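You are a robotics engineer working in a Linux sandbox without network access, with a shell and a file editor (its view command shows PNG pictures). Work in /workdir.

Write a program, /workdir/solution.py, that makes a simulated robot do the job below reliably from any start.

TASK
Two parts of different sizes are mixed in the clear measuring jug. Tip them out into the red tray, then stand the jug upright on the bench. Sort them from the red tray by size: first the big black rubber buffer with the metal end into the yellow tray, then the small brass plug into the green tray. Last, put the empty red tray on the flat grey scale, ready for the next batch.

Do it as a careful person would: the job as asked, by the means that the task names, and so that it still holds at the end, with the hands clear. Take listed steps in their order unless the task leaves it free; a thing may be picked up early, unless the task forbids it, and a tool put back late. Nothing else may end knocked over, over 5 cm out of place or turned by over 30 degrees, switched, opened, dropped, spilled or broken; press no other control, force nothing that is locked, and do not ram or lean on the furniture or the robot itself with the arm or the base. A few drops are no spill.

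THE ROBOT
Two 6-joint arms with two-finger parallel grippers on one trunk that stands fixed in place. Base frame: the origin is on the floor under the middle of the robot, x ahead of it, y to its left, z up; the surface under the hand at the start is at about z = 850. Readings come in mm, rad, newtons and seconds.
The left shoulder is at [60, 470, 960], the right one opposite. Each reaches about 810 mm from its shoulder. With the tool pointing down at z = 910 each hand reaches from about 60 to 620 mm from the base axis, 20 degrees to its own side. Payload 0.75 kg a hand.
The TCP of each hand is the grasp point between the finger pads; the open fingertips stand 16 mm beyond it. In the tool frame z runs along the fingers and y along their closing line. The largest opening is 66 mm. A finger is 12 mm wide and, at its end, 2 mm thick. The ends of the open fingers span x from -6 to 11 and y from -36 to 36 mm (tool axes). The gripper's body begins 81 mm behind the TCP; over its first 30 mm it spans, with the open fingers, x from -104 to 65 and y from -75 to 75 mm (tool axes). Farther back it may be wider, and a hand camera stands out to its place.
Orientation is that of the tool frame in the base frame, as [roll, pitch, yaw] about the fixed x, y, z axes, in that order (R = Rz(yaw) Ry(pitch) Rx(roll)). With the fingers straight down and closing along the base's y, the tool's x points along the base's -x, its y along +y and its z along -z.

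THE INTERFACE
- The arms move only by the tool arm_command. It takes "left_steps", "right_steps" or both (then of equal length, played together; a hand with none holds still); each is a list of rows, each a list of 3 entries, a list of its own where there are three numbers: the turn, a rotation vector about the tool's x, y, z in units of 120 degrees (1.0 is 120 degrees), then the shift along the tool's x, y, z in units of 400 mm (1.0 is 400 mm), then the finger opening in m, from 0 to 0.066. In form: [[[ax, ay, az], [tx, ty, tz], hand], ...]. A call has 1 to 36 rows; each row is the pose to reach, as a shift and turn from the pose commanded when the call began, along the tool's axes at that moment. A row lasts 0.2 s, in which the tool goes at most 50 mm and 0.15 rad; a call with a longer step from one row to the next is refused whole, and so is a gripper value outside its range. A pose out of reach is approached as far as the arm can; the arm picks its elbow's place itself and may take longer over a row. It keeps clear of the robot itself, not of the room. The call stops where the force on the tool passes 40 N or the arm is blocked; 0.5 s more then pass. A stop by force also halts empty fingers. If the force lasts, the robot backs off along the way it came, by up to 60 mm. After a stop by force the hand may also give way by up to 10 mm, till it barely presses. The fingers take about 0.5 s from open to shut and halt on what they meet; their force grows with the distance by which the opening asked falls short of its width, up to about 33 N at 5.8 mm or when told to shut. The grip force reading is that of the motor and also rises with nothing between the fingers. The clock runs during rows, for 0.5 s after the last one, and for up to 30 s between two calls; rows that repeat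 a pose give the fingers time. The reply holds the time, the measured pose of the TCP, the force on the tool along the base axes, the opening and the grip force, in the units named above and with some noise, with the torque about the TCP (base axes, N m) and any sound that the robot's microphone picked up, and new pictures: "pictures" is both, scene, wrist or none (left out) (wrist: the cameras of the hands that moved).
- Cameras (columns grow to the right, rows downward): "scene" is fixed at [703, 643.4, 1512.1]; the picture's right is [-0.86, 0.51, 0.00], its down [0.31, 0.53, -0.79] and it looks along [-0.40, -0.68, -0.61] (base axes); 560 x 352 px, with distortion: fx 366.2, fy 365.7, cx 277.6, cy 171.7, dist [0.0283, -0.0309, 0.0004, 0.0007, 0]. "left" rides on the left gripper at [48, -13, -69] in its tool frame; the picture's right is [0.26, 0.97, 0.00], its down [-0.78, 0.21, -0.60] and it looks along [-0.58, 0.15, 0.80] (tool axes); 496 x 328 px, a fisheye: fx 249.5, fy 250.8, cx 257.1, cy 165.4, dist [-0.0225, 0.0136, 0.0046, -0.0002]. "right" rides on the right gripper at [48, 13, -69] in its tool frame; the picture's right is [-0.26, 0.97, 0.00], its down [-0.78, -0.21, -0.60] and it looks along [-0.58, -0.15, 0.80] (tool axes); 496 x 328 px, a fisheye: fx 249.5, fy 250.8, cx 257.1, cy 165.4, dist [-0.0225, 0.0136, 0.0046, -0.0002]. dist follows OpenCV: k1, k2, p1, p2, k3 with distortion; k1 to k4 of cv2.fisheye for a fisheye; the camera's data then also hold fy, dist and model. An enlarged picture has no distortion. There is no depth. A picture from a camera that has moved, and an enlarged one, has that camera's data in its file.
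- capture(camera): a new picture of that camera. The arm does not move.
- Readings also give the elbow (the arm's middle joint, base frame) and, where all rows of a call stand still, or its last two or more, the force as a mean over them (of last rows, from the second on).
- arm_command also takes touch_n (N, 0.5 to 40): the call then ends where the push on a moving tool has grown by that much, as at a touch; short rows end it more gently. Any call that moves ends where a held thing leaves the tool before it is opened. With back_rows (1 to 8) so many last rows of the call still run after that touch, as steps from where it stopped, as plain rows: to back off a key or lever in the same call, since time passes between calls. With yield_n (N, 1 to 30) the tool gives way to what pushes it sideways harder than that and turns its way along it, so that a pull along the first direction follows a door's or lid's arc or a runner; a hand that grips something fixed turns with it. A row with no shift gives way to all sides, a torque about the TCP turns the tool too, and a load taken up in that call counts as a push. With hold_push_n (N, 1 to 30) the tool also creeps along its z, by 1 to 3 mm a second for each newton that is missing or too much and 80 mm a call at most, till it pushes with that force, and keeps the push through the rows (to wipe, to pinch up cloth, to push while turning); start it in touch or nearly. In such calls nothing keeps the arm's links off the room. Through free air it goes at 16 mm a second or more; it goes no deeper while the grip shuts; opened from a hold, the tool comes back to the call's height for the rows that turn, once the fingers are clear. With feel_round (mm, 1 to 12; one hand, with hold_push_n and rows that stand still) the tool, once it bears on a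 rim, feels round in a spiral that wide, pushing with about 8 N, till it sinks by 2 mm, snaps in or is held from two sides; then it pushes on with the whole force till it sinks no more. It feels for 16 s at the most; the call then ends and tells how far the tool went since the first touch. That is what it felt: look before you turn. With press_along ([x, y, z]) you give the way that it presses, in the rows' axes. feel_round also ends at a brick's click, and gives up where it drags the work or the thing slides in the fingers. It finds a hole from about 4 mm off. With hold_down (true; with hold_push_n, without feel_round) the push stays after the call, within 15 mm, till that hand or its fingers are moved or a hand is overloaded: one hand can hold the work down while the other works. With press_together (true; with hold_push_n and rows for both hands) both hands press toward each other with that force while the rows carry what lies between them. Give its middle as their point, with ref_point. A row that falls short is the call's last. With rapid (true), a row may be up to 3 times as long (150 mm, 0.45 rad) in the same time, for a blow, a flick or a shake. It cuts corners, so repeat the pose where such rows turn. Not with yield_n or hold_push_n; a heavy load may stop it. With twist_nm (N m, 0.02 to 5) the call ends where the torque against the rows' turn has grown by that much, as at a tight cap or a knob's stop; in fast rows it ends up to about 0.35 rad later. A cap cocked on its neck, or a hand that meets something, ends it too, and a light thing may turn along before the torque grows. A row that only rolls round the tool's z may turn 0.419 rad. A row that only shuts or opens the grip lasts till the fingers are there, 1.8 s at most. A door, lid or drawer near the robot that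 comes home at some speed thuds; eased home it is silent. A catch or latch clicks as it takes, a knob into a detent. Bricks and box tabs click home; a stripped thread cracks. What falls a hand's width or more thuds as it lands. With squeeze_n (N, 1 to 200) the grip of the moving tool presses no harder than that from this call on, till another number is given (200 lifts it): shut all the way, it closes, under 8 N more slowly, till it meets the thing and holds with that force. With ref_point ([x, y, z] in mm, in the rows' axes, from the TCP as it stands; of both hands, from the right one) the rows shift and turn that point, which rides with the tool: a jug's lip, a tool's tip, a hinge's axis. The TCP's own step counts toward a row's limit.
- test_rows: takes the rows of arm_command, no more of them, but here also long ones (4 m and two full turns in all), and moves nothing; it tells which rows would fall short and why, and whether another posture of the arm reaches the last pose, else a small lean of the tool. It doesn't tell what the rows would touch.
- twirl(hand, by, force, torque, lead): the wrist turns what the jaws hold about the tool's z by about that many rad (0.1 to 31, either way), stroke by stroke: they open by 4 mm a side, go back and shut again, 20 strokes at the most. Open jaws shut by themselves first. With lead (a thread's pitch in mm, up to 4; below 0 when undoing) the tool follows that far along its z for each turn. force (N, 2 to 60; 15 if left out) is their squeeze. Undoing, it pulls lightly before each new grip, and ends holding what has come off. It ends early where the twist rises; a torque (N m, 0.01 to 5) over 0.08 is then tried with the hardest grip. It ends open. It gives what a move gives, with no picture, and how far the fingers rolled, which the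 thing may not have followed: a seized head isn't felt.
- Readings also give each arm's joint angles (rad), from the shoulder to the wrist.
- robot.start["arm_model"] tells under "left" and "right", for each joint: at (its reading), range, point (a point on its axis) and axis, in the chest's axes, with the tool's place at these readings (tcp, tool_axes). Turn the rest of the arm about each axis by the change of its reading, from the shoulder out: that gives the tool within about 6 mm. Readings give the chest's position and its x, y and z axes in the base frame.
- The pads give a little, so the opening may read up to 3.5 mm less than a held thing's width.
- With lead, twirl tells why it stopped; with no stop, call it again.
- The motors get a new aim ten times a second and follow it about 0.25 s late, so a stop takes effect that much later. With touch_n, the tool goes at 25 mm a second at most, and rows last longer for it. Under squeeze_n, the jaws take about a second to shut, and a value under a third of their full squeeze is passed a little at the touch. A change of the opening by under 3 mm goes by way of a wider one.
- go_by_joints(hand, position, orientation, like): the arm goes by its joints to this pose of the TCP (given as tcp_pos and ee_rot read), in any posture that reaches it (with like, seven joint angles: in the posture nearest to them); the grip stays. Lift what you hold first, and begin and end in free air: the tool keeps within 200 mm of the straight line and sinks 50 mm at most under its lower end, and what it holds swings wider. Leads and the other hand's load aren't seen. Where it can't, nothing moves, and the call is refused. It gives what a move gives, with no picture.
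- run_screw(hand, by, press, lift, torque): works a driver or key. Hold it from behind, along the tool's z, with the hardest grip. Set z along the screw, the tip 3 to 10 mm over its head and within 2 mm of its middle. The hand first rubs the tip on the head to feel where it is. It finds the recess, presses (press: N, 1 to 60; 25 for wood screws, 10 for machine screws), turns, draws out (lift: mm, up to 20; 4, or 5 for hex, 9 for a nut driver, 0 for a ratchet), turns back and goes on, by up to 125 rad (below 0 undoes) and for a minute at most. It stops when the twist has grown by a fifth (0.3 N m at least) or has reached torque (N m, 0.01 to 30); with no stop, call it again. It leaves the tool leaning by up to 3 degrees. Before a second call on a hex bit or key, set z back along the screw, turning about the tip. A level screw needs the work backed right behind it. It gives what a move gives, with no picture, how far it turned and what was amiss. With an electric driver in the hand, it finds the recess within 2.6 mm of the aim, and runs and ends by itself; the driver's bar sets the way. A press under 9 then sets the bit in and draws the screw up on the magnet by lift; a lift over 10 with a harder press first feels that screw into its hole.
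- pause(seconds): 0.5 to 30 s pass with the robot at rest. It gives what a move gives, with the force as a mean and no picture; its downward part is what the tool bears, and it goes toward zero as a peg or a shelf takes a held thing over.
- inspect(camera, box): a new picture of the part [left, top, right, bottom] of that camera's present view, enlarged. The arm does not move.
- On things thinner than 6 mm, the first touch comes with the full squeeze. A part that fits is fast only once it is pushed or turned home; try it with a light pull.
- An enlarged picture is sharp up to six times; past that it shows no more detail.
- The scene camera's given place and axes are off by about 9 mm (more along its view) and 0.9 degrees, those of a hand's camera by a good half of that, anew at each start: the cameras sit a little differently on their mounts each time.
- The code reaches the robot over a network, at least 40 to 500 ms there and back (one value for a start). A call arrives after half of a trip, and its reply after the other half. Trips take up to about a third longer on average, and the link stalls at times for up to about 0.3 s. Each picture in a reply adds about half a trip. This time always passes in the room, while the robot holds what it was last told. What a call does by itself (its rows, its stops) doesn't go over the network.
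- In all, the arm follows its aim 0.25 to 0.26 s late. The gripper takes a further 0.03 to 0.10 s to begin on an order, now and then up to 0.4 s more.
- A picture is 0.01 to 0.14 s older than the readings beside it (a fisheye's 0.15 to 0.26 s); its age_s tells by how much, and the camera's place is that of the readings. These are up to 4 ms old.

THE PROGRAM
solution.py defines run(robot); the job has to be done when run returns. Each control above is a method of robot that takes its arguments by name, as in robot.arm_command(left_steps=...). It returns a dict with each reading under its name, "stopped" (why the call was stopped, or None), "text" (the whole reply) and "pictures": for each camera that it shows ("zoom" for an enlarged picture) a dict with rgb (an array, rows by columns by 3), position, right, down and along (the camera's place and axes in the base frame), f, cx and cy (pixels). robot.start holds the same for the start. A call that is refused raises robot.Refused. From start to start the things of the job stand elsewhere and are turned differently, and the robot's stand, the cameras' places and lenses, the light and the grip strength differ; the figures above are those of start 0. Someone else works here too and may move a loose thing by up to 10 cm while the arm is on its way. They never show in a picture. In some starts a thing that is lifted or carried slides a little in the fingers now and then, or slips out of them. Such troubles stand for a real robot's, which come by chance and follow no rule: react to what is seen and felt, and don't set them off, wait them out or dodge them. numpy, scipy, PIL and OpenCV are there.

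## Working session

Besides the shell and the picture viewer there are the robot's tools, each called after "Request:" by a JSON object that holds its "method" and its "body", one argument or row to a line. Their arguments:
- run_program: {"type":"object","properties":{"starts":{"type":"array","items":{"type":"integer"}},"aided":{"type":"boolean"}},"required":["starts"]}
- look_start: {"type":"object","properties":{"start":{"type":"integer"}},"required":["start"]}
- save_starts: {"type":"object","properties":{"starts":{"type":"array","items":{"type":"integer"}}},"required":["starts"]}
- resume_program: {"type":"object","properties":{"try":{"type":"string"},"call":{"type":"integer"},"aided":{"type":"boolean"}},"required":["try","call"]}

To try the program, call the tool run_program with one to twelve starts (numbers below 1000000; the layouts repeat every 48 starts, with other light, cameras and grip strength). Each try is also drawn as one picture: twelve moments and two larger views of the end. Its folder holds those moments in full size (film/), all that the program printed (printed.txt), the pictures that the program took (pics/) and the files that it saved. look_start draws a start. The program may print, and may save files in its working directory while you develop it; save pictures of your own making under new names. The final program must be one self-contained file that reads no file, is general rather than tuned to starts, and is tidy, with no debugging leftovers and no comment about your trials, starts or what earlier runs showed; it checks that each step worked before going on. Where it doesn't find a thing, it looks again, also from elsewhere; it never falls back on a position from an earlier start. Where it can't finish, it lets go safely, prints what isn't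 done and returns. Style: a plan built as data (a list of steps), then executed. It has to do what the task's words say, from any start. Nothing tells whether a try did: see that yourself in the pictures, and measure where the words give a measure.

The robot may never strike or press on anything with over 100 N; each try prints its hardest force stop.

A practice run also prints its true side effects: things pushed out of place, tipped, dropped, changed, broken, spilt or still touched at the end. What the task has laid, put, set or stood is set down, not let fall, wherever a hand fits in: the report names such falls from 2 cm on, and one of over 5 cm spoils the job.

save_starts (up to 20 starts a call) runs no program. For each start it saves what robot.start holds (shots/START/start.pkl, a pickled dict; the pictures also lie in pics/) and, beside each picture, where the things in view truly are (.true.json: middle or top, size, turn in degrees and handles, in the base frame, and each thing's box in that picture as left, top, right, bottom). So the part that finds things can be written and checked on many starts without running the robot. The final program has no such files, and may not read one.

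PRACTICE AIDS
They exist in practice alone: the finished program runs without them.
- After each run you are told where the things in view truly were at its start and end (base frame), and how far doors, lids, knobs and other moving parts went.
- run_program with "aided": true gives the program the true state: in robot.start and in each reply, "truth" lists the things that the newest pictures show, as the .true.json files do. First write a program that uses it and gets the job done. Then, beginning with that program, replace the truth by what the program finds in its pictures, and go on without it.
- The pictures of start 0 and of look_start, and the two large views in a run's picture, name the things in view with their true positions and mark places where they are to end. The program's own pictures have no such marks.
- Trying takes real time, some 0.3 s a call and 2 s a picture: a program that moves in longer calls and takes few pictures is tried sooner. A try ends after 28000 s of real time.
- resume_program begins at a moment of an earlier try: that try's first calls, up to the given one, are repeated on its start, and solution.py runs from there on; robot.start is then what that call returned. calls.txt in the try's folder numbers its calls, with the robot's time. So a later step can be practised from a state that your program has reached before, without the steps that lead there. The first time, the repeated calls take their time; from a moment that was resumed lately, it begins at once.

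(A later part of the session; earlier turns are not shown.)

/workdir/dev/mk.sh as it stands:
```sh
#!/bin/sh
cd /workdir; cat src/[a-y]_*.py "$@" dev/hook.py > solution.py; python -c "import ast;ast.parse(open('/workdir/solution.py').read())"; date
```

```bash
cd /workdir && cat runs/036_start5000/calls.txt | cut -c1-200 | awk '{printf "%s | ", $0} END {print ""}'; cat dev/hook.py
```

```text
1 0.2 s capture | 2 2.1 s capture | 3 4.2 s capture | 4 6.1 s capture | 5 8.2 s capture | 6 13.2 s arm_command | 7 13.5 s capture | 8 21.9 s arm_command | 9 22.2 s capture | 10 24.4 s inspect | 11 25.6 s capture | 12 36.6 s arm_command | 13 38.8 s arm_command | 14 39.1 s capture | 15 41.6 s arm_command | 16 43.4 s arm_command | 17 44.9 s arm_command | 18 46.2 s arm_command | 19 47.8 s arm_command | 20 49.9 s arm_command | 21 52.4 s arm_command | 22 57.4 s arm_command | 23 57.6 s capture | 24 63.1 s arm_command | 25 63.4 s capture | 26 68.0 s arm_command | 27 68.3 s capture | 28 73.1 s arm_command | 29 73.4 s capture | 30 77.7 s arm_command | 31 78.0 s capture | 32 82.5 s arm_command | 33 82.8 s capture | 34 87.1 s arm_command | 35 87.5 s capture | 36 91.8 s arm_command | 37 92.1 s capture | 38 101.3 s arm_command | 39 106.5 s arm_command | 40 108.8 s arm_command | 41 110.4 s arm_command | 42 112.2 s arm_command | 43 114.4 s arm_command | 44 116.6 s arm_command | 45 117.9 s arm_command | 46 119.1 s arm_command | 47 119.3 s capture | 48 122.1 s arm_command | 49 126.8 s arm_command | 50 127.0 s capture | 51 128.1 s inspect | 52 132.7 s inspect | 53 140.1 s arm_command | 54 140.4 s capture | 55 141.8 s inspect | 56 150.2 s arm_command | 57 150.5 s capture | 58 152.1 s inspect | 59 161.3 s arm_command | 60 161.7 s capture | 61 162.7 s inspect | 62 194.3 s arm_command | 63 194.6 s capture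 | 64 195.8 s inspect | 65 201.1 s arm_command | 66 202.4 s arm_command | 67 204.0 s arm_command | 68 205.4 s arm_command | 69 206.8 s arm_command | 70 208.3 s arm_command | 71 210.6 s arm_command | 72 212.8 s arm_command | 73 219.0 s arm_command | 74 219.5 s capture | 75 222.4 s arm_command | 76 224.0 s arm_command | 77 225.8 s arm_command | 78 227.9 s arm_command | 79 230.2 s arm_command | 80 231.6 s arm_command | 81 231.9 s capture | 82 233.1 s inspect | 83 250.1 s arm_command | 84 250.3 s capture | 85 251.4 s inspect | 86 258.6 s arm_command | 87 258.9 s capture | 88 259.8 s inspect | 89 283.1 s arm_command | 90 283.4 s capture | 91 284.3 s inspect | 92 287.3 s arm_command | 93 288.6 s arm_command | 94 290.2 s arm_command | 95 291.6 s arm_command | 96 293.0 s arm_command | 97 294.6 s arm_command | 98 296.8 s arm_command | 99 299.0 s arm_command | 100 305.0 s arm_command | 101 305.3 s capture | 102 307.8 s arm_command | 103 309.7 s arm_command | 104 311.6 s arm_command | 105 313.0 s arm_command | 106 315.5 s arm_command | 107 320.7 s arm_command | 108 322.2 s arm_command | 109 324.0 s arm_command | 110 325.8 s arm_command | 111 328.0 s arm_command | 112 329.4 s arm_command | 113 336.2 s arm_command | 114 336.4 s capture | 115 337.6 s inspect | 116 345.4 s arm_command | 117 345.7 s capture | 118 346.6 s inspect | 119 371.1 s arm_command | 120 371.6 s capture | 121 372.9 s inspect | 122 376.0 s arm_command | 123 377.4 s arm_command | 124 378.9 s arm_command | 125 380.3 s arm_command | 126 381.7 s arm_command | 127 383.2 s arm_command | 128 385.1 s arm_command | 129 387.2 s arm_command | 130 391.8 s arm_command | 131 392.1 s capture | 132 395.0 s arm_command | 133 396.6 s arm_command | 134 398.4 s arm_command | 135 400.5 s arm_command | 136 402.7 s arm_command | 137 404.1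 s arm_command | 138 404.4 s capture | 139 405.8 s inspect | 140 415.5 s arm_command | 141 423.4 s arm_command | 142 423.7 s capture | 143 428.5 s inspect | 144 437.6 s arm_command | 145 442.1 s arm_command | 146 442.4 s capture | 147 451.3 s arm_command | 148 459.4 s arm_command | 149 461.6 s arm_command | 150 461.9 s capture | 151 464.1 s arm_command | 152 465.7 s arm_command | 153 467.3 s arm_command | 154 468.7 s arm_command | 155 470.3 s arm_command | 156 472.1 s arm_command | 157 474.4 s arm_command | 158 478.2 s arm_command | 159 478.5 s capture | 160 480.5 s arm_command | 161 482.1 s arm_command | 162 483.9 s arm_command | 163 486.3 s arm_command | 164 488.4 s arm_command | 165 489.8 s arm_command | 166 494.6 s arm_command | 167 494.8 s capture | 168 502.2 s arm_command | 

# ---- dev hook
import pickle as _pk, time as _time, traceback as _tb
LAST={}; LOG=[]; NOTES=[]; KEPT=[]; SPY=[]; JL=[]
def _fmt(x):
    if isinstance(x,np.ndarray) and x.shape==(4,4): return '<%s tilt%.0f yaw%.0f>'%(_fmt(x[:3,3]),np.degrees(np.arccos(np.clip(x[2,2],-1,1))),np.degrees(place_of(x)[2]))
    if isinstance(x,np.ndarray): return np.array2string(x,precision=1,suppress_small=True,max_line_width=200) if x.size<10 else 'arr'
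    if isinstance(x,(float,np.floating)): return f'{x:.2f}'
    if isinstance(x,(tuple,list)): return '('+' '.join(map(_fmt,x))+')'
    if isinstance(x,Arm): return x.hand
    if isinstance(x,View): return 'view'
    return str(x)
def note(*a): NOTES.append(f"[{len(LOG)-1}] "+' '.join(map(_fmt,a)))
def keep(tag,v):
    S=SPY[1].survey
    KEPT.append(dict(tag=tag,camera=v.camera,picture=v.picture,pose=v.pose.copy(),arms=v.arms,gaps=v.gaps,mount=v.mount,call=len(LOG)-1,truth=SPY[0].truth,trays={n:S.tray(n) for n in S.TRAYS},extra=dict(grey=v.grey),
        jug=SPY[1].jug,scale=SPY[1].scale,loads={n:a.pose@a.load.held for n,a in SPY[1].carried.items()},tools={h:a.pose for h,a in SPY[1].arms.items()}))
_ci=Cell.__init__
def _c(self,robot): _ci(self,robot); SPY[:]=[robot,self]
Cell.__init__=_c
class Spy:
    def __init__(s,r): s._r=r; s.start=r.start; s.Refused=r.Refused; s.truth=r.start.get('truth'); LOG.append(('start',{},r.start))
    def __getattr__(s,n):
        f=getattr(s._r,n)
        def g(**kw):
            r=f(**kw); LOG.append((n,kw,r))
            if r.get('truth'): s.truth=r['truth']
            if r.get('stopped'): note('STOPPED',r['stopped'])
            if 'sound' in r['text'] or 'heard' in r['text']: note('SOUND',[l for l in r['text'].split('\n') if 'sound' in l or 'heard' in l])
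            return r
        return g
def _wrap(owner,name,show):
    f=getattr(owner,name) if owner else globals()[name]
    def g(*a,**k):
        try: r=f(*a,**k)
        except Trouble as t:
            if not hasattr(t,'_n'): t._n=1; note('TROUBLE in',name,t)
            raise
        s=show(r,*a,**k)
        if s is not None: note(name,*s)
        return r
    setattr(owner,name,g) if owner else globals().__setitem__(name,g)
def _look(v,c,cam):
    keep(f'w{len(LOG)-1}',v); S=c.survey
    now={n:S.state[S.SLOTS[n]][:2].copy() for n in S.known&set(S.TRAYS)}; mv={n:int(norm(now[n]-LAST[n])) for n in now if n in LAST and norm(now[n]-LAST[n])>12}; LAST.update(now)
    return (cam,''.join(n[0] for n in sorted(S.seen)),'MOVED %s'%mv if mv else '','red',S.state[S.SLOTS['red']][:6 if S.doubt[33]>1 else 3]*[1,1,57.3,1,57.3,57.3][:6 if S.doubt[33]>1 else 3])
_wrap(Cell,'look',_look); _wrap(Cell,'enlarge',lambda v,*a:keep(f'z{len(LOG)-1}',v))
for _n in ('spot_jug','spot_scale','plan_tray_move'): _wrap(None,_n,lambda r,*a,**k:(r,))
_wrap(None,'fit_part',lambda r,v,t,n,*a:(n,len(v),*r))
_wrap(None,'plan_grasp',lambda r,c,n,*a,**k:(n,r))
_rj,_rs=refit_jug,refit_scale
def _top(): 
    import sys; return sys._getframe(3).f_code.co_name
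_wrap(None,'refit_jug',lambda r,*a:r if _top()=='jug_in_place' else None)
_wrap(None,'fit_jug',lambda r,*a:r if _top()=='measure_jug' else None)
_wrap(None,'refit_scale',lambda r,*a:r if _top()=='see_scale' else None)
_wrap(Arm,'close_in',lambda r,a,p,*g:(a.hand,"err",(inv(p)@a.pose)[:3,3],'gap',a.opening))
_wrap(Arm,'put_down',lambda r,a,p,g:(a.hand,p))
_wrap(None,'bare_spots',lambda r,v,j:(len(r),max([p[1]-j[1,3] for p in r],default=0)))
_wrap(Job,'let_go',lambda r,*a:())
def _f(r,self,poses,touching=False):
    JL.append(dict(h=self.hand,call=len(LOG)-1,touch=touching,wanted=self.wanted.copy(),way=self.way.copy(),bias=self.bias.copy(),q=read_joints(self.cell.reading,self.hand),err=self.pose[:3,3]-self.aim[:3,3],aim=self.aim,load=self.load and self.load.name,gap=self.opening))
    if touching: return (self.hand,'touch err',self.pose[:3,3]-self.aim[:3,3])
_wrap(Arm,'follow',_f)
_att=attempt
def attempt(job,action,*a):
    note('==',action.__name__,*a); r=_att(job,action,*a)
    if r: note('FAILED',r)
    return r
_run=run
def run(robot):
    t0=_time.process_time()
    try: _run(Spy(robot))
    except Exception: note(_tb.format_exc()); print('CRASH')
    note('cpu',_time.process_time()-t0)
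    for _,_,r in LOG[1:]: r.pop('pictures',None)
    _pk.dump((LOG,JL,KEPT),open('log.pkl','wb')); open('notes.txt','w').write('\n'.join(NOTES)+'\n')
```

```bash
cd /workdir && cat src/g_arm.py
```

```text
# ---------------------------------------------------------------- moving and looking

HOVER = 55.0
Load = namedtuple("Load", "name held points home")   # pose and points in the tool frame; the tool's pose when taken


class Slipped(Trouble):
    """What a hand held has left it."""


def lag(hand, q, way):
    """How far friction and weight keep each joint from its command after it moved the given way."""
    tool, elbow, wrist = skeleton(hand, q)
    radii = [norm((point - shoulder(hand))[:2]) for point in (elbow, wrist, carry(tool, (0, 0, -110)))]
    load = np.dot(radii, (0.0069, 0.0029, 0.0088))
    rising = np.array([-0.0015, -0.002, -0.008, -0.003, -0.003, -0.004])
    falling = np.array([0.0015, 0.0043 * load, 0.004, 0.003, 0.003, 0.004])
    return (rising + falling) / 2 + way * (rising - falling) / 2


def heading_to(hand, point):
    return np.arctan2(*(point[:2] - shoulder(hand)[:2])[::-1])


def backed(pose, by):
    """A tool pose drawn back along the fingers."""
    return pose @ frame(position=(0, 0, -by))


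class Arm:
    """Moves one hand through true poses, allowing for joint offsets, friction and sag."""

    def __init__(self, cell, hand):
        self.cell, self.hand, self.gap, self.load = cell, hand, OPEN, None
        self.command = read_pose(cell.reading, hand)
        self.wanted = read_joints(cell.reading, hand)
        self.way, self.bias = np.zeros(6), np.zeros(6)

    @property
    def offsets(self):
        return self.cell.survey.offsets(self.hand)

    @property
    def pose(self):
        """Where the tool is."""
        return forward(self.hand, read_joints(self.cell.reading, self.hand) + self.offsets)

    @property
    def aim(self):
        """Where the tool was last sent."""
        return forward(self.hand, self.wanted + self.offsets)

    @property
    def shortfall(self):
        return norm(self.pose[:3, 3] - self.aim[:3, 3])

    @property
    def opening(self):
        return self.cell.reading[self.hand + "_finger_gap"]

    def joints(self, pose):
        q = inverse(self.hand, pose)
        if q is None:
            raise Trouble(f"a pose is out of the {self.hand} arm's reach")
        return q - self.offsets

    def comfort(self, pose, extra=np.zeros((0, 3))):
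        """Up to 1 for a pose well in reach and clear of the room; below 0 for one that will not do."""
        slack = ease(self.hand, pose)
        if slack <= 0.02:
            return -1.0
        points = np.vstack([arm_points(self.hand, inverse(self.hand, pose)), carry(pose, extra)])
        return min(slack / 0.25, (self.cell.headroom(points) - 4) / 15, (self.cell.leeway(points) + 30) / 40, 1.0)

    def effort(self, pose):
        return abs(inverse(self.hand, pose) - self.wanted).sum()

    def send(self, path, gaps, **options):
        """Run through joint readings, a row each. If the arm is held up, returns how many of them were passed."""
        steps, last, way, command = [], self.wanted, self.way, self.command
        for index, (q, gap) in enumerate(zip(path, gaps)):
            way = np.where(abs(q - last) > 4e-4, np.sign(q - last), way)
            target = forward(self.hand, q - lag(self.hand, q, way) - self.bias)
            steps += [(pose, gap, q, way, index) for pose in between(command, target, 48, 0.145)]
            last, command = q, target
        while steps:
            chunk, steps = steps[:36], steps[36:]
            changes = [inv(self.command) @ step[0] for step in chunk]
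            rows = [[(turn_vector(change[:3, :3]) / rad(120)).tolist(), (change[:3, 3] / 400).tolist(),
                     float(np.clip(step[1], 0, OPEN)) / 1000] for change, step in zip(changes, chunk)]
            self.cell.reading = self.cell.robot.arm_command(**{self.hand + "_steps": rows}, **options)
            self.command, self.gap, self.wanted, self.way, _ = chunk[-1]
            if self.cell.reading["stopped"] or "out of reach" in self.cell.reading["text"] or self.shortfall > 40:
                self.wanted = read_joints(self.cell.reading, self.hand)
                _, self.gap, _, self.way, index = min(chunk, key=lambda step: abs(step[2] - self.wanted).sum())
                self.command = forward(self.hand, self.wanted - lag(self.hand, self.wanted, 0) - self.bias)
                return index
        return None

    def feel_load(self):
        if self.load and (self.opening < 0.8 or "left the tool" in (self.cell.reading["stopped"] or "")):
            raise Slipped(f"it slipped from the {self.hand} hand")

    def follow(self, poses, touching=False):
        """Go through poses. In free air, joint friction can pass for a push: a stop is tried once more, slowly."""
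        path, stops = [self.joints(pose) for pose in poses], []
        while (passed := self.send(path + path[-1:], [self.gap] * (len(path) + 1))) is not None:
            self.feel_load()
            if touching or len(stops) > 2 or any(norm(self.pose[:3, 3] - stop) < 10 for stop in stops):
                raise Trouble(f"the {self.hand} arm met something")
            stops.append(self.pose[:3, 3])
            path = path[min(passed, len(path) - 1):]
            path = [*np.linspace(self.wanted, path[0], 4)[1:],
                    *(q for a, b in zip(path, path[1:]) for q in ((a + b) / 2, b))]
        self.feel_load()
        if not touching:
            self.bias = np.clip(self.bias + read_joints(self.cell.reading, self.hand) - self.wanted, -0.05, 0.05)

    def line(self, pose, step=25, touching=False):
        """Go straight to a pose, by so many mm a row."""
        self.follow(between(self.aim, pose, step), touching)

    def within_reach(self, pose):
        """The pose, drawn towards the shoulder as far as need be."""
        inward = unit(shoulder(self.hand) - pose[:3, 3]) * [1, 1, 0]
        drawn = (shifted(pose, by * inward) for by in range(0, 200, 8))
        return next((trial for trial in drawn if ease(self.hand, trial) > 0), pose)

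    def travel(self, goal):
        """Go to a pose, no higher than it takes to pass over what stands on the way."""
        start, first, last = self.aim[:3, 3], self.wanted + self.offsets, self.joints(goal) + self.offsets
        count = int(np.ceil(max(norm(goal[:3, 3] - start) / 30, abs(last - first).max() / 0.11, 1)))
        tip = np.vstack([fingers(self.gap)] + ([self.load.points] if self.load else []))
        poses = [self.within_reach(frame(forward(self.hand, q)[:3, :3], place))
                 for q, place in zip(np.linspace(first, last, count + 1), np.linspace(start, goal[:3, 3], count + 1))]
        bodies = [np.vstack([arm_points(self.hand, self.joints(pose) + self.offsets), carry(pose, tip)])
                  for pose in poses]
        needs = np.array([12 - self.cell.headroom(body, FILLED_HEIGHT) for body in bodies])
        apart = abs(np.arange(count + 1) - np.arange(count + 1)[:, None])
        lifts = (needs - 25 * (apart - 1).clip(0)).max(1).clip(0)
        poses = [self.within_reach(shifted(pose, lift * UP)) for pose, lift in zip(poses, lifts)]
        self.follow(between(self.aim, poses[0], 20) + poses[1:] + between(poses[-1], goal, 20))

    def park(self):
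        """Stand by, high up in front of the shoulder."""
        goal = frame(leaning(0, 0.1), shoulder(self.hand) + (220, 0, 190))
        if norm(self.aim[:3, 3] - goal[:3, 3]) > 60:
            self.travel(goal)

    def vantage(self, point, distance, like=-UP, unlike=None):
        """The handiest pose whose camera sees a point, along a sight like one and unlike another; or None."""
        side, best = SIDE[self.hand], (-np.inf, None)
        eye, aside = np.array([48.0, -13 * side, -69]), turn_z(-0.26 * side) @ turn_y(-0.38)
        for swerve, lean, roll in itertools.product(np.linspace(-1.2, 1.2, 7), np.arange(0.1, 0.9, 0.15),
                                                    rad(np.arange(0, 360, 30))):
            sight = leaning(heading_to(self.hand, point) + swerve, lean, roll)
            axes = sight @ aside.T
            pose = frame(axes, point - distance * sight[:, 2] - axes @ eye)
            if (comfort := self.comfort(pose, fingers(OPEN))) > 0.15:
                fresh = 0 if unlike is None else min(norm(sight[:, 2] - unlike), 0.55)
                merit = min(comfort, 0.7) - 0.8 * norm(sight[:, 2] - like) + 2 * fresh - 0.04 * self.effort(pose)
                best = max(best, (merit, pose), key=lambda item: item[0])
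        return best[1]

    def grip(self, gap, rows=1):
        """Set the fingers, gradually over so many rows."""
        gaps = list(np.linspace(self.opening, gap, rows + 1)[1:]) + [gap] * 2
        if self.send([self.wanted] * len(gaps), gaps) is not None:
            self.send([self.wanted] * 3, [gap] * 3)

    def close_in(self, pose, gap, least, most):
        """Bring the fingers, at a gap, to a pose along their length, and shut them on something so wide."""
        self.grip(gap)
        for by in (38, 22, 10):
            self.line(backed(pose, by), 8)
        self.line(pose, 4, touching=True)
        if self.shortfall > 7:
            raise Trouble(f"the {self.hand} fingers came down on something")
        self.grip(0, 3)
        if not least < self.opening < most:
            raise Trouble(f"the {self.hand} fingers missed their hold")

    def withdraw(self):
        """Draw the loosened fingers back along their length and open them."""
        self.line(self.within_reach(backed(self.aim, HOVER)), 10)
        self.grip(OPEN)

    def take(self, name, pose, points):
        """Note that the fingers hold a thing that has this pose and these points in its own frame."""
        held = inv(self.pose) @ pose
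        self.load = Load(name, held, carry(held, points), self.pose)

    def put_down(self, goal, gap):
        """Lower the load till the tool is at a pose, or the load stands sooner, and open to a gap."""
        self.travel(shifted(goal, 30 * UP))
        self.line(shifted(goal, 15 * UP), 6)
        try:
            self.line(goal, 4, touching=True)
        except Slipped:
            raise
        except Trouble:
            pass
        self.load = None
        self.grip(gap, 3)
        self.withdraw()


class Cell:
    """The robot, its newest readings and what its pictures have shown."""

    def __init__(self, robot):
        self.robot, self.reading = robot, robot.start
        self.survey = Survey(robot.start)
        self.arms = {hand: Arm(self, hand) for hand in SIDE}
        self.jug = self.scale = None

    @property
    def carried(self):
        return {arm.load.name: arm for arm in self.arms.values() if arm.load}

    @property
    def trays(self):
        """The poses of the trays that have been seen and are not in a hand."""
        return {name: self.survey.tray(name) for name in Survey.TRAYS
                if name in self.survey.known and name not in self.carried}

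    def headroom(self, points, tray_height=TRAY_HEIGHT):
        """The least height of the points over the scale, the trays and the jug."""
        level = np.full(len(points), SCALE_TOP + 4)
        for pose in self.trays.values():
            over = (abs((points - pose[:3, 3]) @ pose[:3, :2]) < TRAY_HALF + 20).all(1)
            level[over] = np.maximum(level[over], carry(pose, TRAY_CORNERS[::2])[:, 2].max() + tray_height)
        if self.jug is not None:
            x, y = ((points - self.jug[:3, 3]) @ self.jug[:3, :2]).T
            level[np.hypot(x - x.clip(-40, 10), y) < 80] = BENCH + JUG_HEIGHT + 5
        return (points[:, 2] - level).min()

    def leeway(self, points):
        """How far the points keep inside the area between the robot and the job's things, where nothing tall stands."""
        corners = [shoulder("left"), shoulder("right"), (NEAR, 0, 0)]
        corners += [carry(pose, TRAY_CORNERS) for pose in self.trays.values()]
        corners += [carry(pose, ring(70, 0, 8)) for pose in (self.jug, self.scale) if pose is not None]
        sides = ConvexHull(np.vstack(corners)[:, :2]).equations
        return np.maximum(-(points[:, :2] @ sides[:, :2].T + sides[:, 2]).max(1), NEAR - points[:, 0]).min()

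    def use(self, hand):
        """The arm, once the other one is out of its way."""
        if not self.arms[OTHER[hand]].load:
            self.arms[OTHER[hand]].park()
        return self.arms[hand]

    def look(self, camera):
        """A new picture, from which the trays' places and the calibration are brought up to date."""
        view = self.survey.view(camera, self.robot.capture(camera=camera)["pictures"][camera], self.reading)
        loads = [carry(arm.pose, arm.load.points) for arm in self.carried.values()]
        view.blind(loads + [carry(self.jug, solid) for solid in (JUG_BODY, JUG_HANDLE) if self.jug is not None])
        self.survey.learn(view, [name for name in Survey.TRAYS if name not in self.carried])
        view.blind(loads)
        return view

    def enlarge(self, view, points):
        """An enlarged picture of these points, from where the view was just taken."""
        picture = self.robot.inspect(camera=view.camera, box=box_around(view, points))["pictures"]["zoom"]
        close = self.survey.view(view.camera, picture, self.reading)
        close.pose, close.grey = view.pose @ inv(view.given) @ close.given, view.grey
        return close

    def look_at(self, point, distance, hand=None, **sight):
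        """A view of a point from a free hand: the given one or else the nearer, if it can."""
        for name in sorted(SIDE, key=lambda name: (name != hand, norm(shoulder(name) - point))):
            for further in (0, 70, 140):
                pose = None if self.arms[name].load else self.arms[name].vantage(point, distance + further, **sight)
                if pose is not None:
                    self.use(name).travel(pose)
                    return self.look(name)
        raise Trouble("no camera can be brought to see a place")
```

```bash
cd /workdir && cat src/j_job.py
```

```text
# ---------------------------------------------------------------- the job

LOOKOUTS = [np.array([x, y, BENCH]) for x, y in ((350, 200), (400, -200), (470, 0), (330, 380), (330, -380))]
HANDLE_GAP = 36.0


def lookouts(expected):
    """Points to search around: where a thing is expected, then the rest of the bench from there outwards."""
    expected = np.r_[expected[:2], BENCH]
    return [expected] + sorted((point for point in LOOKOUTS if norm(point - expected) > 60),
                               key=lambda point: norm(point - expected))


class Job(Cell):
    """The steps of the job. Each checks its own result, raises Trouble if it is wrong, and can be begun again."""

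    def __init__(self, robot):
        super().__init__(robot)
        self.jug_spots, self.just_tipped = [], False
        self.parts, self.found_in, self.tried, self.handled = {}, {}, [], set()

    def get_bearings(self):
        survey = self.survey
        for point in [None, *LOOKOUTS]:
            if point is not None:
                self.look_at(point, 420)
            for hand in sorted(set(SIDE) - survey.known):
                survey.learn_mount(survey.view(hand, self.robot.capture(camera=hand)["pictures"][hand], self.reading))
            for camera in ("scene", *SIDE):
                self.look(camera)
            if survey.known >= {*SIDE, *Survey.TRAYS}:
                return
        raise Trouble("the trays or the fingers cannot be made out")

    def find_tray(self, name, hand=None):
        """A close view of a tray."""
        for point in lookouts(self.trays[name][:3, 3]):
            expected = self.trays[name][:3, 3]
            view = self.look_at(point, 270 if norm(point - expected) < 60 else 420, hand)
            if name in self.survey.seen:
                middle = self.trays[name][:3, 3]
                return view if norm(middle - point) < 60 else self.look_at(middle, 270, hand)
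        raise Trouble(f"the {name} tray is not to be seen")

    # ---- the jug

    def measure_jug(self, place):
        """A view across its handle that shows the jug standing near a place, or None. Its pose is noted."""
        for _ in range(3):
            self.jug, yaw = standing(place), place[2]
            view = self.look_at(carry(self.jug, (-30, 0, 60)), 300, like=leaning(yaw - np.pi / 2, 0.6)[:, 2])
            support, place = fit_jug(self.enlarge(view, carry(self.jug, np.vstack([JUG_BODY, ring(105, 130)]))), place)
            if support < 0.45:
                break
            if support > 0.5 and abs(wrap(place[2] - yaw)) < 0.5:
                self.jug = standing(place)
                return view
        return None

    def find_jug(self):
        """Find the standing jug, and bare places near it where it could be stood."""
        for point in lookouts(LOOKOUTS[0] if self.jug is None else self.jug[:3, 3]):
            view = self.look_at(point, 420)
            support, place = spot_jug(view, point, 230)
            if support > 0.4 and (close := self.measure_jug(place)):
                self.jug_spots = bare_spots([view, close, self.look("scene")], self.jug) + [place_of(self.jug)]
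                return
        raise Trouble("the jug is not to be seen standing")

    def jug_room(self, jug):
        """How far a jug's foot keeps from the nearest tray."""
        return -max(depth_in(tray, jug[:2, 3]) for tray in self.trays.values()) - 55

    def jug_in_place(self, arm):
        """Whether the hand that is poised at the jug's handle sees it there; small errors are put right."""
        support, place = refit_jug(self.look(arm.hand), place_of(self.jug), (3e-4, 3e-3, 5))
        if support > 0.3:
            self.jug = standing(place)
        return support > 0.3

    def take_jug(self, tray):
        """Lift the jug by its handle, with a hold that allows tipping it into a tray."""
        holds = [(plan_pour(hand, self.jug, self.trays[tray], inv(handle_grip(side)))[0], hand, side)
                 for hand, side in itertools.product(SIDE, (1, -1))
                 if min(ease(hand, backed(self.jug @ handle_grip(side), by)) for by in (0, 70)) > 0.05]
        if not holds or max(holds)[0] < -0.5:
            raise Trouble("no hand can take the jug and tip it")
        _, hand, side = max(holds)
        arm, grip = self.use(hand), handle_grip(side)
        arm.travel(shifted(backed(self.jug @ grip, 85), 80 * UP))
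        arm.line(backed(self.jug @ grip, 70), 15)
        if not self.jug_in_place(arm):
            raise Trouble("the jug is no longer where it was")
        arm.close_in(self.jug @ grip, HANDLE_GAP, 3, 14)
        arm.take("jug", self.jug, JUG_POINTS)
        self.jug = None
        arm.line(aloft(arm.aim @ arm.load.held) @ inv(arm.load.held), 12)
        return arm

    def jug_spot(self, arm):
        """Where to stand the carried jug: easy to reach, and far from the trays, most of all the red one."""
        def merit(jug):
            tool = jug @ inv(arm.load.held)
            slack = min(ease(arm.hand, pose) for pose in (tool, backed(tool, 70), shifted(tool, 70 * UP)))
            if slack < 0.05 or self.jug_room(jug) < 5:
                return -9
            gaps = [min(apart(jug, self.trays[name]), 130) for name in ("red", *self.trays)]
            return min(slack, 0.25) + sum(gaps) / 500

        return max((standing(spot + (0, 0, turned)) for spot in self.jug_spots for turned in (0, 0.2, 0.4)), key=merit)

    def carry_jug(self, arm, jug):
        arm.follow(jug_way(arm.aim @ arm.load.held, jug, arm.load.held))

    def watch(self, tray):
        """The pose of a tray that may have been nudged."""
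        self.survey.loosen(tray, 15)
        self.look("scene")
        return self.trays[tray]

    def tip_jug(self, arm, tray):
        """Tip the carried jug slowly over a tray, keeping its lip over the tray, and tilt it back."""
        held, pose = arm.load.held, self.trays[tray]
        for _ in range(3):
            merit, *way = plan_pour(arm.hand, arm.aim @ held, pose, held)
            if merit < -0.5:
                raise Trouble(f"the jug cannot be tipped over the {tray} tray")
            self.carry_jug(arm, tipped(pose, *way, SAFE_TILT))
            planned, pose = pose, self.watch(tray)
            if norm(pose[:3, 3] - planned[:3, 3]) < 20:
                break
        arm.follow([tipped(pose, *way, tilt) @ inv(held) for tilt in np.linspace(SAFE_TILT, LEVEL_TILT, 15)])
        for tilt in np.linspace(LEVEL_TILT, FULL_TILT, 7)[1:]:
            arm.follow(between(arm.aim, tipped(self.watch(tray), *way, tilt) @ inv(held), 4, 0.01))
        self.just_tipped, pose = True, self.watch(tray)
        poses = [aloft(tipped(pose, *way, tilt)) @ inv(held) for tilt in np.linspace(FULL_TILT, SAFE_TILT, 15)]
        arm.follow(between(arm.aim, poses[0], 4) + poses[:1] * 3 + poses)

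    def set_jug_down(self, arm):
        """Stand the carried jug aside and draw the hand away. Returns whether the jug is seen standing there."""
        jug = self.jug_spot(arm)
        self.carry_jug(arm, aloft(jug))
        arm.put_down(jug @ inv(arm.load.held), HANDLE_GAP)
        self.jug = jug
        arm.line(backed(arm.aim, 15))
        stands = self.jug_in_place(arm)
        arm.line(arm.within_reach(shifted(backed(arm.aim, 15), 80 * UP)))
        return stands

    def make_room(self, place):
        """Stand the jug farther off if it is near a place."""
        if norm(self.jug[:2, 3] - place[:2]) < 260:
            self.find_jug()
            if not self.set_jug_down(self.take_jug("red")):
                raise Trouble("the jug is not seen standing where it was put")

    def stand_jug(self):
        if not ("jug" in self.carried and self.set_jug_down(self.carried["jug"])):
            self.find_jug()
        if self.jug_room(self.jug) < -5:
            self.make_room(self.jug[:2, 3])

    def empty_jug(self, tray):
        """Tip the jug out over a tray, stand it on the bench, and see that the parts have left it."""
        if not self.just_tipped:
            self.find_jug()
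            self.tip_jug(self.take_jug(tray), tray)
        self.stand_jug()
        self.just_tipped, self.parts = False, dict.fromkeys(PARTS, self.trays[tray])
        for name in PARTS:
            self.find_part(name)
            if norm(self.parts[name][:2, 3] - self.jug[:2, 3]) < 45:
                raise Trouble(f"the {name} is still in the jug")

    # ---- the parts

    def see_part(self, name, view, middle, reach):
        """An enlarged view of a part that shows within reach of a middle, or None. Its pose and its tray are noted."""
        places = [place for place in spot_part([view], self.trays, name, middle, reach)
                  if floor_at(self.trays, place) > BENCH or place[0] > STAND and self.leeway(place[None]) > -90]
        for place in places[:3]:
            close = self.enlarge(view, np.r_[place, TRAY_FLOOR + 15] + ring(90, 0))
            pose, quality = fit_part([close], self.trays, name, place)
            if quality > 0.53:
                self.parts[name] = pose
                around = [tray for tray, at in self.trays.items() if depth_in(at, pose[:2, 3]) > 0]
                self.found_in[name] = around[0] if around else None
                return close
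        return None

    def find_part(self, name, hand=None):
        """Find a part, in and around the trays nearest to where it was, then all over. Returns a close view of it."""
        last = self.parts[name][:2, 3]
        for tray in sorted(self.trays, key=lambda tray: -depth_in(self.trays[tray], last)):
            if close := self.see_part(name, self.find_tray(tray, hand), self.trays[tray][:3, 3], 220):
                return close
        for point in lookouts(last):
            if close := self.see_part(name, self.look_at(point, 330, hand, unlike=-UP), point, 220):
                return close
        raise Trouble(f"the {name} is not to be seen")

    def measure_part(self, name, view):
        """The pose of a found part and of any part beside it, with the help of a view from another side."""
        middle, before = self.parts[name][:3, 3], self.trays
        wide = self.look_at(middle, 270, view.camera, unlike=unit(middle - view.pose[:3, 3]))
        if (tray := self.found_in[name]) is not None:
            change = self.trays[tray] @ inv(before[tray])
            middle, view.pose = carry(change, middle), change @ view.pose
        views, poses = [view, self.enlarge(wide, middle + ring(80, 0))], {}
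        for part in PARTS:
            for place in spot_part(views, self.trays, part, middle, 25 if part == name else 75)[:1]:
                pose, quality = fit_part(views, self.trays, part, place)
                if quality > 0.48:
                    poses[part] = pose
        if name not in poses:
            raise Trouble(f"the {name} is no longer where it was")
        return poses.pop(name), poses

    def reach_for(self, name, pose, others, favoured):
        """Poise a hand over a part, a favoured one if it can. Returns the part's pose from there and the grasp."""
        for _ in range(3):
            if (grasp := plan_grasp(self, name, pose, others, favoured)) is None:
                self.make_room(pose[:2, 3])
                break
            arm = self.use(grasp.hand)
            arm.travel(backed(grasp.pose, HOVER))
            view = self.enlarge(self.look(arm.hand), pose[:3, 3] + ring(50, 0))
            seen, quality = fit_part([view], self.trays, name, pose[:3, 3], pose)
            if quality < 0.5:
                raise Trouble(f"the {name} is no longer where it was")
            pose, others = seen, {other: shifted(at, seen[:3, 3] - pose[:3, 3]) for other, at in others.items()}
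            if (grasp := plan_grasp(self, name, pose, others, near=arm)) is not None:
                return pose, grasp
        raise Trouble(f"the fingers cannot get at the {name}")

    def take_part(self, name, pose, grasp):
        """Lift a part with the hand that is poised over it."""
        arm = self.arms[grasp.hand]
        for tray in self.trays:
            if depth_in(self.trays[tray], pose[:2, 3]) > -30:
                self.survey.loosen(tray, 3)
        self.tried.append((name, grasp.pose))
        arm.line(backed(grasp.pose, HOVER), 10)
        arm.close_in(grasp.pose, grasp.gap, max(grasp.width - 11, 3), grasp.width + 8)
        arm.take(name, pose, PART_POINTS[name])
        self.found_in[name] = None
        arm.line(shifted(arm.aim, 45 * UP), 8)
        return arm

    def leave_part(self, arm, tray, others):
        """Set the carried part down in a tray and look at it there. False if the hand cannot reach that."""
        name, held, gap = arm.load.name, arm.load.held, min(arm.opening + 16, OPEN)
        for _ in range(4):
            planned = self.trays[tray]
            goal = plan_release(self, arm, name, held, gap, planned, others)
            if goal is None:
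                return False
            arm.travel(shifted(goal, 45 * UP))
            self.look(arm.hand)
            if tray not in self.survey.seen:
                self.look("scene")
            change = self.trays[tray] @ inv(planned)
            if norm(carry(change, goal[:3, 3]) - goal[:3, 3]) < 12:
                arm.put_down(change @ goal, gap)
                self.parts[name] = change @ goal @ held
                self.see_part(name, self.look(arm.hand), self.parts[name][:3, 3], 70)
                return True
        raise Trouble(f"the {tray} tray does not stay in one place")

    def bring(self, name, tray):
        """Move a part into a tray; a hand that can take it but not reach there moves it to an open place first."""
        fell_short = set()
        for _ in range(4):
            if self.found_in.get(name) == tray:
                return
            goal, held = self.trays[tray], frame(position=(3, 0, 8))
            able = [hand for hand in sorted(SIDE, key=lambda hand: norm(shoulder(hand) - goal[:3, 3]))
                    if plan_release(self, self.arms[hand], name, held, 50, goal, {}) is not None]
            able = [hand for hand in able if hand not in fell_short] or able[:1]
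            view = self.find_part(name, able[0] if able else None)
            if self.found_in[name] != tray:
                pose, others = self.measure_part(name, view)
                arm = self.take_part(name, *self.reach_for(name, pose, others, able))
                if not self.leave_part(arm, tray, others):
                    fell_short.add(arm.hand)
                    if not self.leave_part(arm, "red", others):
                        raise Trouble(f"the {arm.hand} hand cannot reach the {tray} tray")
        if self.found_in.get(name) != tray:
            raise Trouble(f"the {name} has not arrived in the {tray} tray")

    # ---- the scale

    def see_scale(self, view, least):
        """Whether a view shows the scale where it is thought to be; small errors are put right."""
        support, place = refit_scale(view, place_of(self.scale), 0)
        if support > least:
            self.scale = standing(place, SCALE_TOP)
        return support > least

    def find_scale(self):
        """Find the scale by its outline and its face; by its outline alone where a tray has fallen on the face."""
        for point in lookouts(LOOKOUTS[1] if self.scale is None else self.scale[:3, 3]):
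            view = self.look_at(point, 400)
            view.blind([carry(pose, TRAY_CORNERS) for pose in self.trays.values()])
            if self.scale is not None:
                face = carry(self.scale, SCALE_FACE[0].mean(0))
                if any(depth_in(pose, face) > -35 for pose in self.trays.values()) and self.see_scale(view, 0.5):
                    return
            support, place = spot_scale(view, point, 230, self.scale)
            if support > 0.45:
                self.scale = standing(place, SCALE_TOP)
                view = self.enlarge(view, carry(self.scale, SCALE_LINES[0]))
                view.blind([carry(pose, TRAY_CORNERS) for pose in self.trays.values()])
                if self.see_scale(view, 0.55) and face_support(view, self.scale) > 0.42:
                    return
        raise Trouble("the scale is not to be seen")

    def weighed(self, name):
        """Whether a tray was just seen on the middle of the scale, clear of its button."""
        pose = inv(self.scale) @ self.trays[name]
        return name in self.survey.seen and norm(pose[:3, 3]) < 15 and depth_in(pose, SCALE_BUTTON) < -16

    def take_tray(self, name):
        """Lift a tray by one wall. Returns the arm and the right angles by which the tray will stand on the scale."""
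        self.find_tray(name)
        self.handled.add(name)
        if (move := plan_tray_move(self, name)) is None:
            self.make_room(self.trays[name][:2, 3])
            raise Trouble(f"no hand can bring the {name} tray to the scale")
        hand, grip, quarters = move
        arm, planned = self.use(hand), self.trays[name]
        arm.travel(backed(planned @ grip, HOVER))
        self.look(hand)
        if name not in self.survey.seen or norm((self.trays[name] @ grip - planned @ grip)[:3, 3]) > 15:
            raise Trouble(f"the {name} tray is no longer where it was")
        self.survey.loosen(name, 3)
        arm.close_in(self.trays[name] @ grip, WALL_GAP, 0.8, 6)
        arm.take(name, self.trays[name], tray_solid())
        arm.line(shifted(arm.aim, 45 * UP), 8)
        return arm, quarters

    def put_on_scale(self, name):
        if name in self.handled:
            self.survey.put(name, self.trays[name])
        self.find_scale()
        if self.weighed(name):
            return
        arm, quarters = self.take_tray(name)
        arm.travel(shifted(on_scale(self.scale, quarters) @ inv(arm.load.held), 35 * UP))
        if not self.see_scale(self.look(arm.hand), 0.5):
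            raise Trouble("the scale is no longer where it was")
        goal = on_scale(self.scale, quarters)
        arm.put_down(goal @ inv(arm.load.held), WALL_GAP + 4)
        self.survey.put(name, goal)
        view = self.look_at(goal[:3, 3], 300, arm.hand)
        view.blind([carry(self.trays[name], TRAY_CORNERS)])
        if not (self.see_scale(view, 0.35) and face_support(view, self.scale) > 0.42 and self.weighed(name)):
            raise Trouble(f"the {name} tray is not seen on the middle of the scale")

    # ---- getting clear

    def let_go(self, lost=False):
        """Put back what is still held, note where what was lost should be, and draw the hands up."""
        for name, arm in self.carried.items():
            if not lost:
                try:
                    if name == "jug":
                        self.set_jug_down(arm)
                    else:
                        arm.put_down(arm.load.home, min(arm.opening + 12, OPEN))
                    continue
                except Slipped:
                    pass
            pose, arm.load = arm.pose @ arm.load.held, None
            if name == "jug":
                self.jug = standing(place_of(pose))
            elif name in PARTS:
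                self.parts[name] = pose
            else:
                self.survey.put(name, standing(place_of(pose), (BENCH + SCALE_TOP) / 2))
        for arm in self.arms.values():
            if arm.gap < OPEN or self.headroom(carry(arm.pose, fingers(OPEN))) < 0:
                arm.grip(max(arm.gap, min(arm.opening + 10, OPEN)), 2)
                arm.withdraw()
                arm.line(arm.within_reach(shifted(arm.aim, 60 * UP)))

    def stand_clear(self):
        for arm in self.arms.values():
            arm.park()


Step = namedtuple("Step", "words action arguments")
PLAN = [Step("find the trays", Job.get_bearings, ()),
        Step("tip the parts into the red tray and stand the jug upright", Job.empty_jug, ("red",)),
        Step("have the buffer in the red tray", Job.bring, ("buffer", "red")),
        Step("have the plug in the red tray", Job.bring, ("plug", "red")),
        Step("put the buffer into the yellow tray", Job.bring, ("buffer", "yellow")),
        Step("put the plug into the green tray", Job.bring, ("plug", "green")),
        Step("put the red tray on the scale", Job.put_on_scale, ("red",)),
        Step("take the hands clear", Job.stand_clear, ())]
TRIES = 7


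def attempt(job, action, *arguments):
    """Do something; returns what went wrong, be it only a picture that could not be worked out, or None."""
    try:
        action(job, *arguments)
    except (Trouble, job.robot.Refused, ValueError, LookupError, cv2.error) as trouble:
        return trouble
    return None


def run(robot):
    job = Job(robot)
    for number, step in enumerate(PLAN):
        for _ in range(TRIES):
            if (trouble := attempt(job, step.action, *step.arguments)) is None:
                break
            print(f"Could not {step.words}: {trouble}.")
            if attempt(job, Job.let_go, isinstance(trouble, Slipped)):
                attempt(job, Job.let_go)
        else:
            if not job.carried:
                attempt(job, Job.stand_clear)
            print("Not done:", "; ".join(left.words for left in PLAN[number:]) + ".")
            return
    print("Done.")
```

```bash
cd /workdir && cat > solution.py <<'EOF'
def run(robot):
    print(robot.start["stopped"])
    print(robot.start["text"][:1500])
    robot.capture(camera="scene")
    robot.capture(camera="left")
    print(robot.pause(seconds=1)["text"][:900])
EOF
cat runs/036_start5007/calls.txt | cut -c1-200 | awk '{printf "%s | ", $0} END {print ""}'; ls runs/036_start5000/pics | tail -60
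```

```text
1 0.2 s capture | 2 2.3 s capture | 3 4.3 s capture | 4 6.4 s capture | 5 8.4 s capture | 6 14.8 s arm_command | 7 17.6 s arm_command | 8 17.9 s capture | 9 27.4 s arm_command | 10 27.7 s capture | 11 29.8 s inspect | 12 30.9 s capture | 13 41.6 s arm_command | 14 43.9 s arm_command | 15 44.2 s capture | 16 47.2 s arm_command | 17 49.1 s arm_command | 18 50.6 s arm_command | 19 52.0 s arm_command | 20 53.6 s arm_command | 21 55.4 s arm_command | 22 58.1 s arm_command | 23 62.8 s arm_command | 24 63.1 s capture | 25 68.5 s arm_command | 26 68.8 s capture | 27 73.5 s arm_command | 28 73.8 s capture | 29 78.1 s arm_command | 30 78.4 s capture | 31 82.8 s arm_command | 32 83.0 s capture | 33 87.5 s arm_command | 34 87.8 s capture | 35 92.7 s arm_command | 36 93.0 s capture | 37 97.5 s arm_command | 38 97.8 s capture | 39 106.8 s arm_command | 40 111.8 s arm_command | 41 114.0 s arm_command | 42 115.8 s arm_command | 43 117.7 s arm_command | 44 119.8 s arm_command | 45 122.0 s arm_command | 46 123.4 s arm_command | 47 124.6 s arm_command | 48 124.9 s capture | 49 128.2 s arm_command | 50 136.0 s arm_command | 51 140.6 s arm_command | 52 140.9 s capture | 53 142.7 s inspect | 54 151.2 s arm_command | 55 151.5 s capture | 56 153.5 s inspect | 57 165.2 s arm_command | 58 169.8 s arm_command | 59 170.1 s capture | 60 172.4 s inspect | 61 182.9 s arm_command | 62 183.2 s capture | 63 184.9 s inspect | 64 217.4 s arm_command | 65 217.7 s capture | 66 219.3 s inspect | 67 224.5 s arm_command | 68 225.9 s arm_command | 69 227.6 s arm_command | 70 228.9 s arm_command | 71 230.3 s arm_command | 72 231.9 s arm_command | 73 234.1 s arm_command | 74 236.4 s arm_command | 75 244.4 s arm_command | 76 244.7 s capture | 77 248.0 s arm_command | 78 249.7 s arm_command | 79 251.4 s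 arm_command | 80 254.1 s arm_command | 81 256.3 s arm_command | 82 257.8 s arm_command | 83 258.0 s capture | 84 259.0 s inspect | 85 271.9 s arm_command | 86 276.7 s arm_command | 87 277.0 s capture | 88 279.0 s inspect | 89 286.2 s arm_command | 90 286.5 s capture | 91 288.5 s inspect | 92 309.7 s arm_command | 93 314.6 s arm_command | 94 314.8 s capture | 95 316.1 s inspect | 96 319.4 s arm_command | 97 320.8 s arm_command | 98 322.4 s arm_command | 99 323.8 s arm_command | 100 325.2 s arm_command | 101 326.8 s arm_command | 102 328.8 s arm_command | 103 331.0 s arm_command | 104 337.9 s arm_command | 105 338.2 s capture | 106 339.2 s capture | 107 343.0 s arm_command | 108 345.1 s arm_command | 109 346.7 s arm_command | 110 348.5 s arm_command | 111 350.6 s arm_command | 112 352.8 s arm_command | 113 354.3 s arm_command | 114 354.6 s capture | 115 355.6 s inspect | 116 366.1 s arm_command | 117 372.6 s arm_command | 118 373.0 s capture | 119 377.2 s inspect | 120 384.9 s arm_command | 121 389.5 s arm_command | 122 389.8 s capture | 123 398.5 s arm_command | 124 403.5 s arm_command | 125 403.8 s capture | 126 406.8 s arm_command | 127 408.4 s arm_command | 128 410.0 s arm_command | 129 411.4 s arm_command | 130 413.0 s arm_command | 131 414.9 s arm_command | 132 417.2 s arm_command | 133 420.6 s arm_command | 134 420.9 s capture | 135 422.9 s arm_command | 136 424.5 s arm_command | 137 426.4 s arm_command | 138 428.4 s arm_command | 139 430.6 s arm_command | 140 432.0 s arm_command | 141 436.5 s arm_command | 142 436.8 s capture | 143 446.6 s arm_command | 144 448.0 s arm_command | 
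071_zoom.json
071_zoom.png
074_left.json
074_left.png
075_zoom.json
075_zoom.png
078_left.json
078_left.png
079_zoom.json
079_zoom.png
091_left.json
091_left.png
099_left.json
099_left.png
100_zoom.json
100_zoom.png
103_left.json
103_left.png
104_zoom.json
104_zoom.png
106_left.json
106_left.png
107_zoom.json
107_zoom.png
110_left.json
110_left.png
111_zoom.json
111_zoom.png
122_left.json
122_left.png
137_left.json
137_left.png
138_zoom.json
138_zoom.png
140_left.json
140_left.png
141_zoom.json
141_zoom.png
144_left.json
144_left.png
145_zoom.json
145_zoom.png
156_left.json
156_left.png
163_left.json
163_left.png
164_zoom.json
164_zoom.png
168_right.json
168_right.png
169_zoom.json
169_zoom.png
173_left.json
173_left.png
178_right.json
178_right.png
187_right.json
187_right.png
196_right.json
196_right.png
```

Request:
{"method": "resume_program", "body": {
  "try": "036_start5000",
  "call": 103
}}

```text
start 5000: the program ran to its end; ended at 310 s after 3 calls; force stops 0; side effects: plug tray is still touched; picture: runs/037_start5000/film.png
truly, at the start (base frame, mm): measuring jug middle [431.0, 285.0, 922.0], turned -90.0 degrees; parts tray middle [358.0, 20.0, 867.0], turned 180.0 degrees; packing top top [650.0, 145.0, 850.0], turned -90.0 degrees; rubber buffer middle [431.0, 280.0, 879.0], turned -90.0 degrees; parts tray middle [615.0, 252.0, 867.0], turned -172.0 degrees; brass plug middle [431.0, 320.0, 869.0], turned -90.0 degrees; parts tray middle [635.0, 55.0, 867.0], turned 88.0 degrees; flat scale pan top [489.0, -150.0, 868.0], turned -90.0 degrees; emergency stop button middle [540.0, -425.0, 920.0], slid to 0.0 (shut 0.0, open 8.0); reset button middle [540.0, -493.0, 901.0], slid to -0.0 (shut 0.0, open 4.0); stop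 button middle [540.0, -561.0, 901.0], slid to -0.0 (shut 0.0, open 4.0); start button middle [540.0, -629.0, 901.0], slid to -0.0 (shut 0.0, open 4.0); roller direction switch middle [610.0, -493.0, 907.0], turned to 90.0 degrees (shut 0.0, open 90.0); main switch middle [610.0, -425.0, 908.0], turned to 90.0 degrees (shut 0.0, open 90.0); flat scale tare button middle [385.0, -205.0, 869.0], slid to -0.0 (shut 0.0, open 2.0); mode switch middle [610.0, -561.0, 907.0], turned to 0.0 degrees (shut 0.0, open 90.0)
truly, at the end (base frame, mm): measuring jug middle [460.0, 444.0, 922.0], turned -80.0 degrees; parts tray middle [351.0, 23.0, 867.0], turned 179.0 degrees; packing top top [650.0, 145.0, 850.0], turned -90.0 degrees; rubber buffer middle [354.0, 18.0, 874.0], turned -108.0 degrees; parts tray middle [615.0, 252.0, 867.0], turned -172.0 degrees; brass plug middle [327.0, 61.0, 867.0], turned -31.0 degrees; parts tray middle [635.0, 55.0, 867.0], turned 88.0 degrees; flat scale pan top [489.0, -150.0, 868.0], turned -90.0 degrees; flat scale middle [471.0, -150.0, 859.0], turned -90.0 degrees; print button middle [865.0, -30.0, 956.0], slid to -0.0 (shut 0.0, open 4.0); emergency stop button middle [540.0, -425.0, 920.0], slid to 0.0 (shut 0.0, open 8.0); reset button middle [540.0, -493.0, 901.0], slid to -0.0 (shut 0.0, open 4.0); printer lid middle [959.0, 70.0, 955.0], turned to -0.0 degrees (shut 0.0, open 105.0); flat scale tare button middle [385.0, -205.0, 869.0], slid to -0.0 (shut 0.0, open 2.0); stop button middle [540.0, -561.0, 901.0], slid to -0.0 (shut 0.0, open 4.0); start button middle [540.0, -629.0, 901.0], slid to -0.0 (shut 0.0, open 4.0)
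truly, parts that move: emergency stop button slides from 0 (shut) to 8 (open) mm: 0 at the start, 0 to 0 on the way, 0 at the end; reset button slides from 0 (shut) to 4 (open) mm: -0 at the start, -0 to -0 on the way, -0 at the end; stop button slides from 0 (shut) to 4 (open) mm: -0 at the start, -0 to -0 on the way, -0 at the end; start button slides from 0 (shut) to 4 (open) mm: -0 at the start, -0 to -0 on the way, -0 at the end; roller direction switch turns from 0 (shut) to 90 (open) degrees: 90 at the start, 90 to 90 on the way, 90 at the end; main switch turns from 0 (shut) to 90 (open) degrees: 90 at the start, 90 to 90 on the way, 90 at the end; flat scale tare button slides from 0 (shut) to 2 (open) mm: -0 at the start, -0 to -0 on the way, -0 at the end; mode switch turns from 0 (shut) to 90 (open) degrees: 0 at the start, 0 to 0 on the way, 0 at the end
None
clock: 306.8
left_tcp_pos: [608.6, 74.2, 871.1]
left_ee_rot: [2.937, -0.508, -0.223]
left_ft_force: [0.9, 0.6, 6.1]
left_wrist_torque: [0.14, 0.39, -0.01]
left_finger_gap: 0.2
left_grip_force: 23.8
left_joint angles: [0.625, 0.937, 0.0, 0.796, 0.002, 0.866, -2.796]
left_elbow: [285.7, 309.4, 1089.3]
right_tcp_pos: [300.0, -469.5, 1157.8]
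right_ee_rot: [3.142, -0.012, 3.141]
right_ft_force: [0.3, -0.3, 0.5]
right_wrist_torque: [-0.01, 0.0, 0.0]
right_finger_gap: 66.2
right_grip_force: 0.1
right_joint angles: [0.002, -0.335, 0.0, 1.585, 0.0, 1.904, 0.002]
right_elbow: [17.2, -470.6, 1261.8]
left joints allow a turn about the tool's z of: [0.175, -5.76]
chest position: [-0.1, -0.0, 960.2]
chest axes: [[1.0, 0.0, 0.0001], [0.0, 1.0, 0.0], [-0.0001, 0.0, 1.0]]
clock: 309.4
left_tcp_pos: [608.7, 74.0, 870.8]
left_ee_rot: [2.937, -0.51, -0.223]
left_ft_force: [-0.5, 1.3, 6.5]
left_mean force: [-0.36, 1.28, 6.67]
left_wrist_torque: [0.15, 0.37, -0.02]
left_finger_gap: 0.2
left_grip_force: 24.0
left_joint angles: [0.625, 0.937, 0.0, 0.796, 0.0, 0.862, -2.796]
left_elbow: [285.7, 309.4, 1089.3]
right_tcp_pos: [300.0, -469.5, 1157.8]
right_ee_rot: [3.142, -0.012, 3.141]
right_ft_force: [0.2, -0.4, 0.0]
right_mean force: [-0.23, -0.11, 0.1]
right_wrist_torque: [0.0, -0.02, -0.01]
right_finger_gap: 66.2
right_grip_force: 0.1
right_joint angles: [0.002, -0.335, 0.0, 1.585, 0.0, 1.904, 0.002]
right_elbow: [17.2, -470.6, 1261.8]
chest position: [-0.2, -0.0, 960.2]
chest axes: [[1.0, 0.0, 0.0001], [0.0, 1.0, 0.0], [-0.0001, 0.0, 1.0]]
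```

```bash
cd /workdir && diff -r src src_036 && sh dev/mk.sh
```

```text
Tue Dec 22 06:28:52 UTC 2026
```

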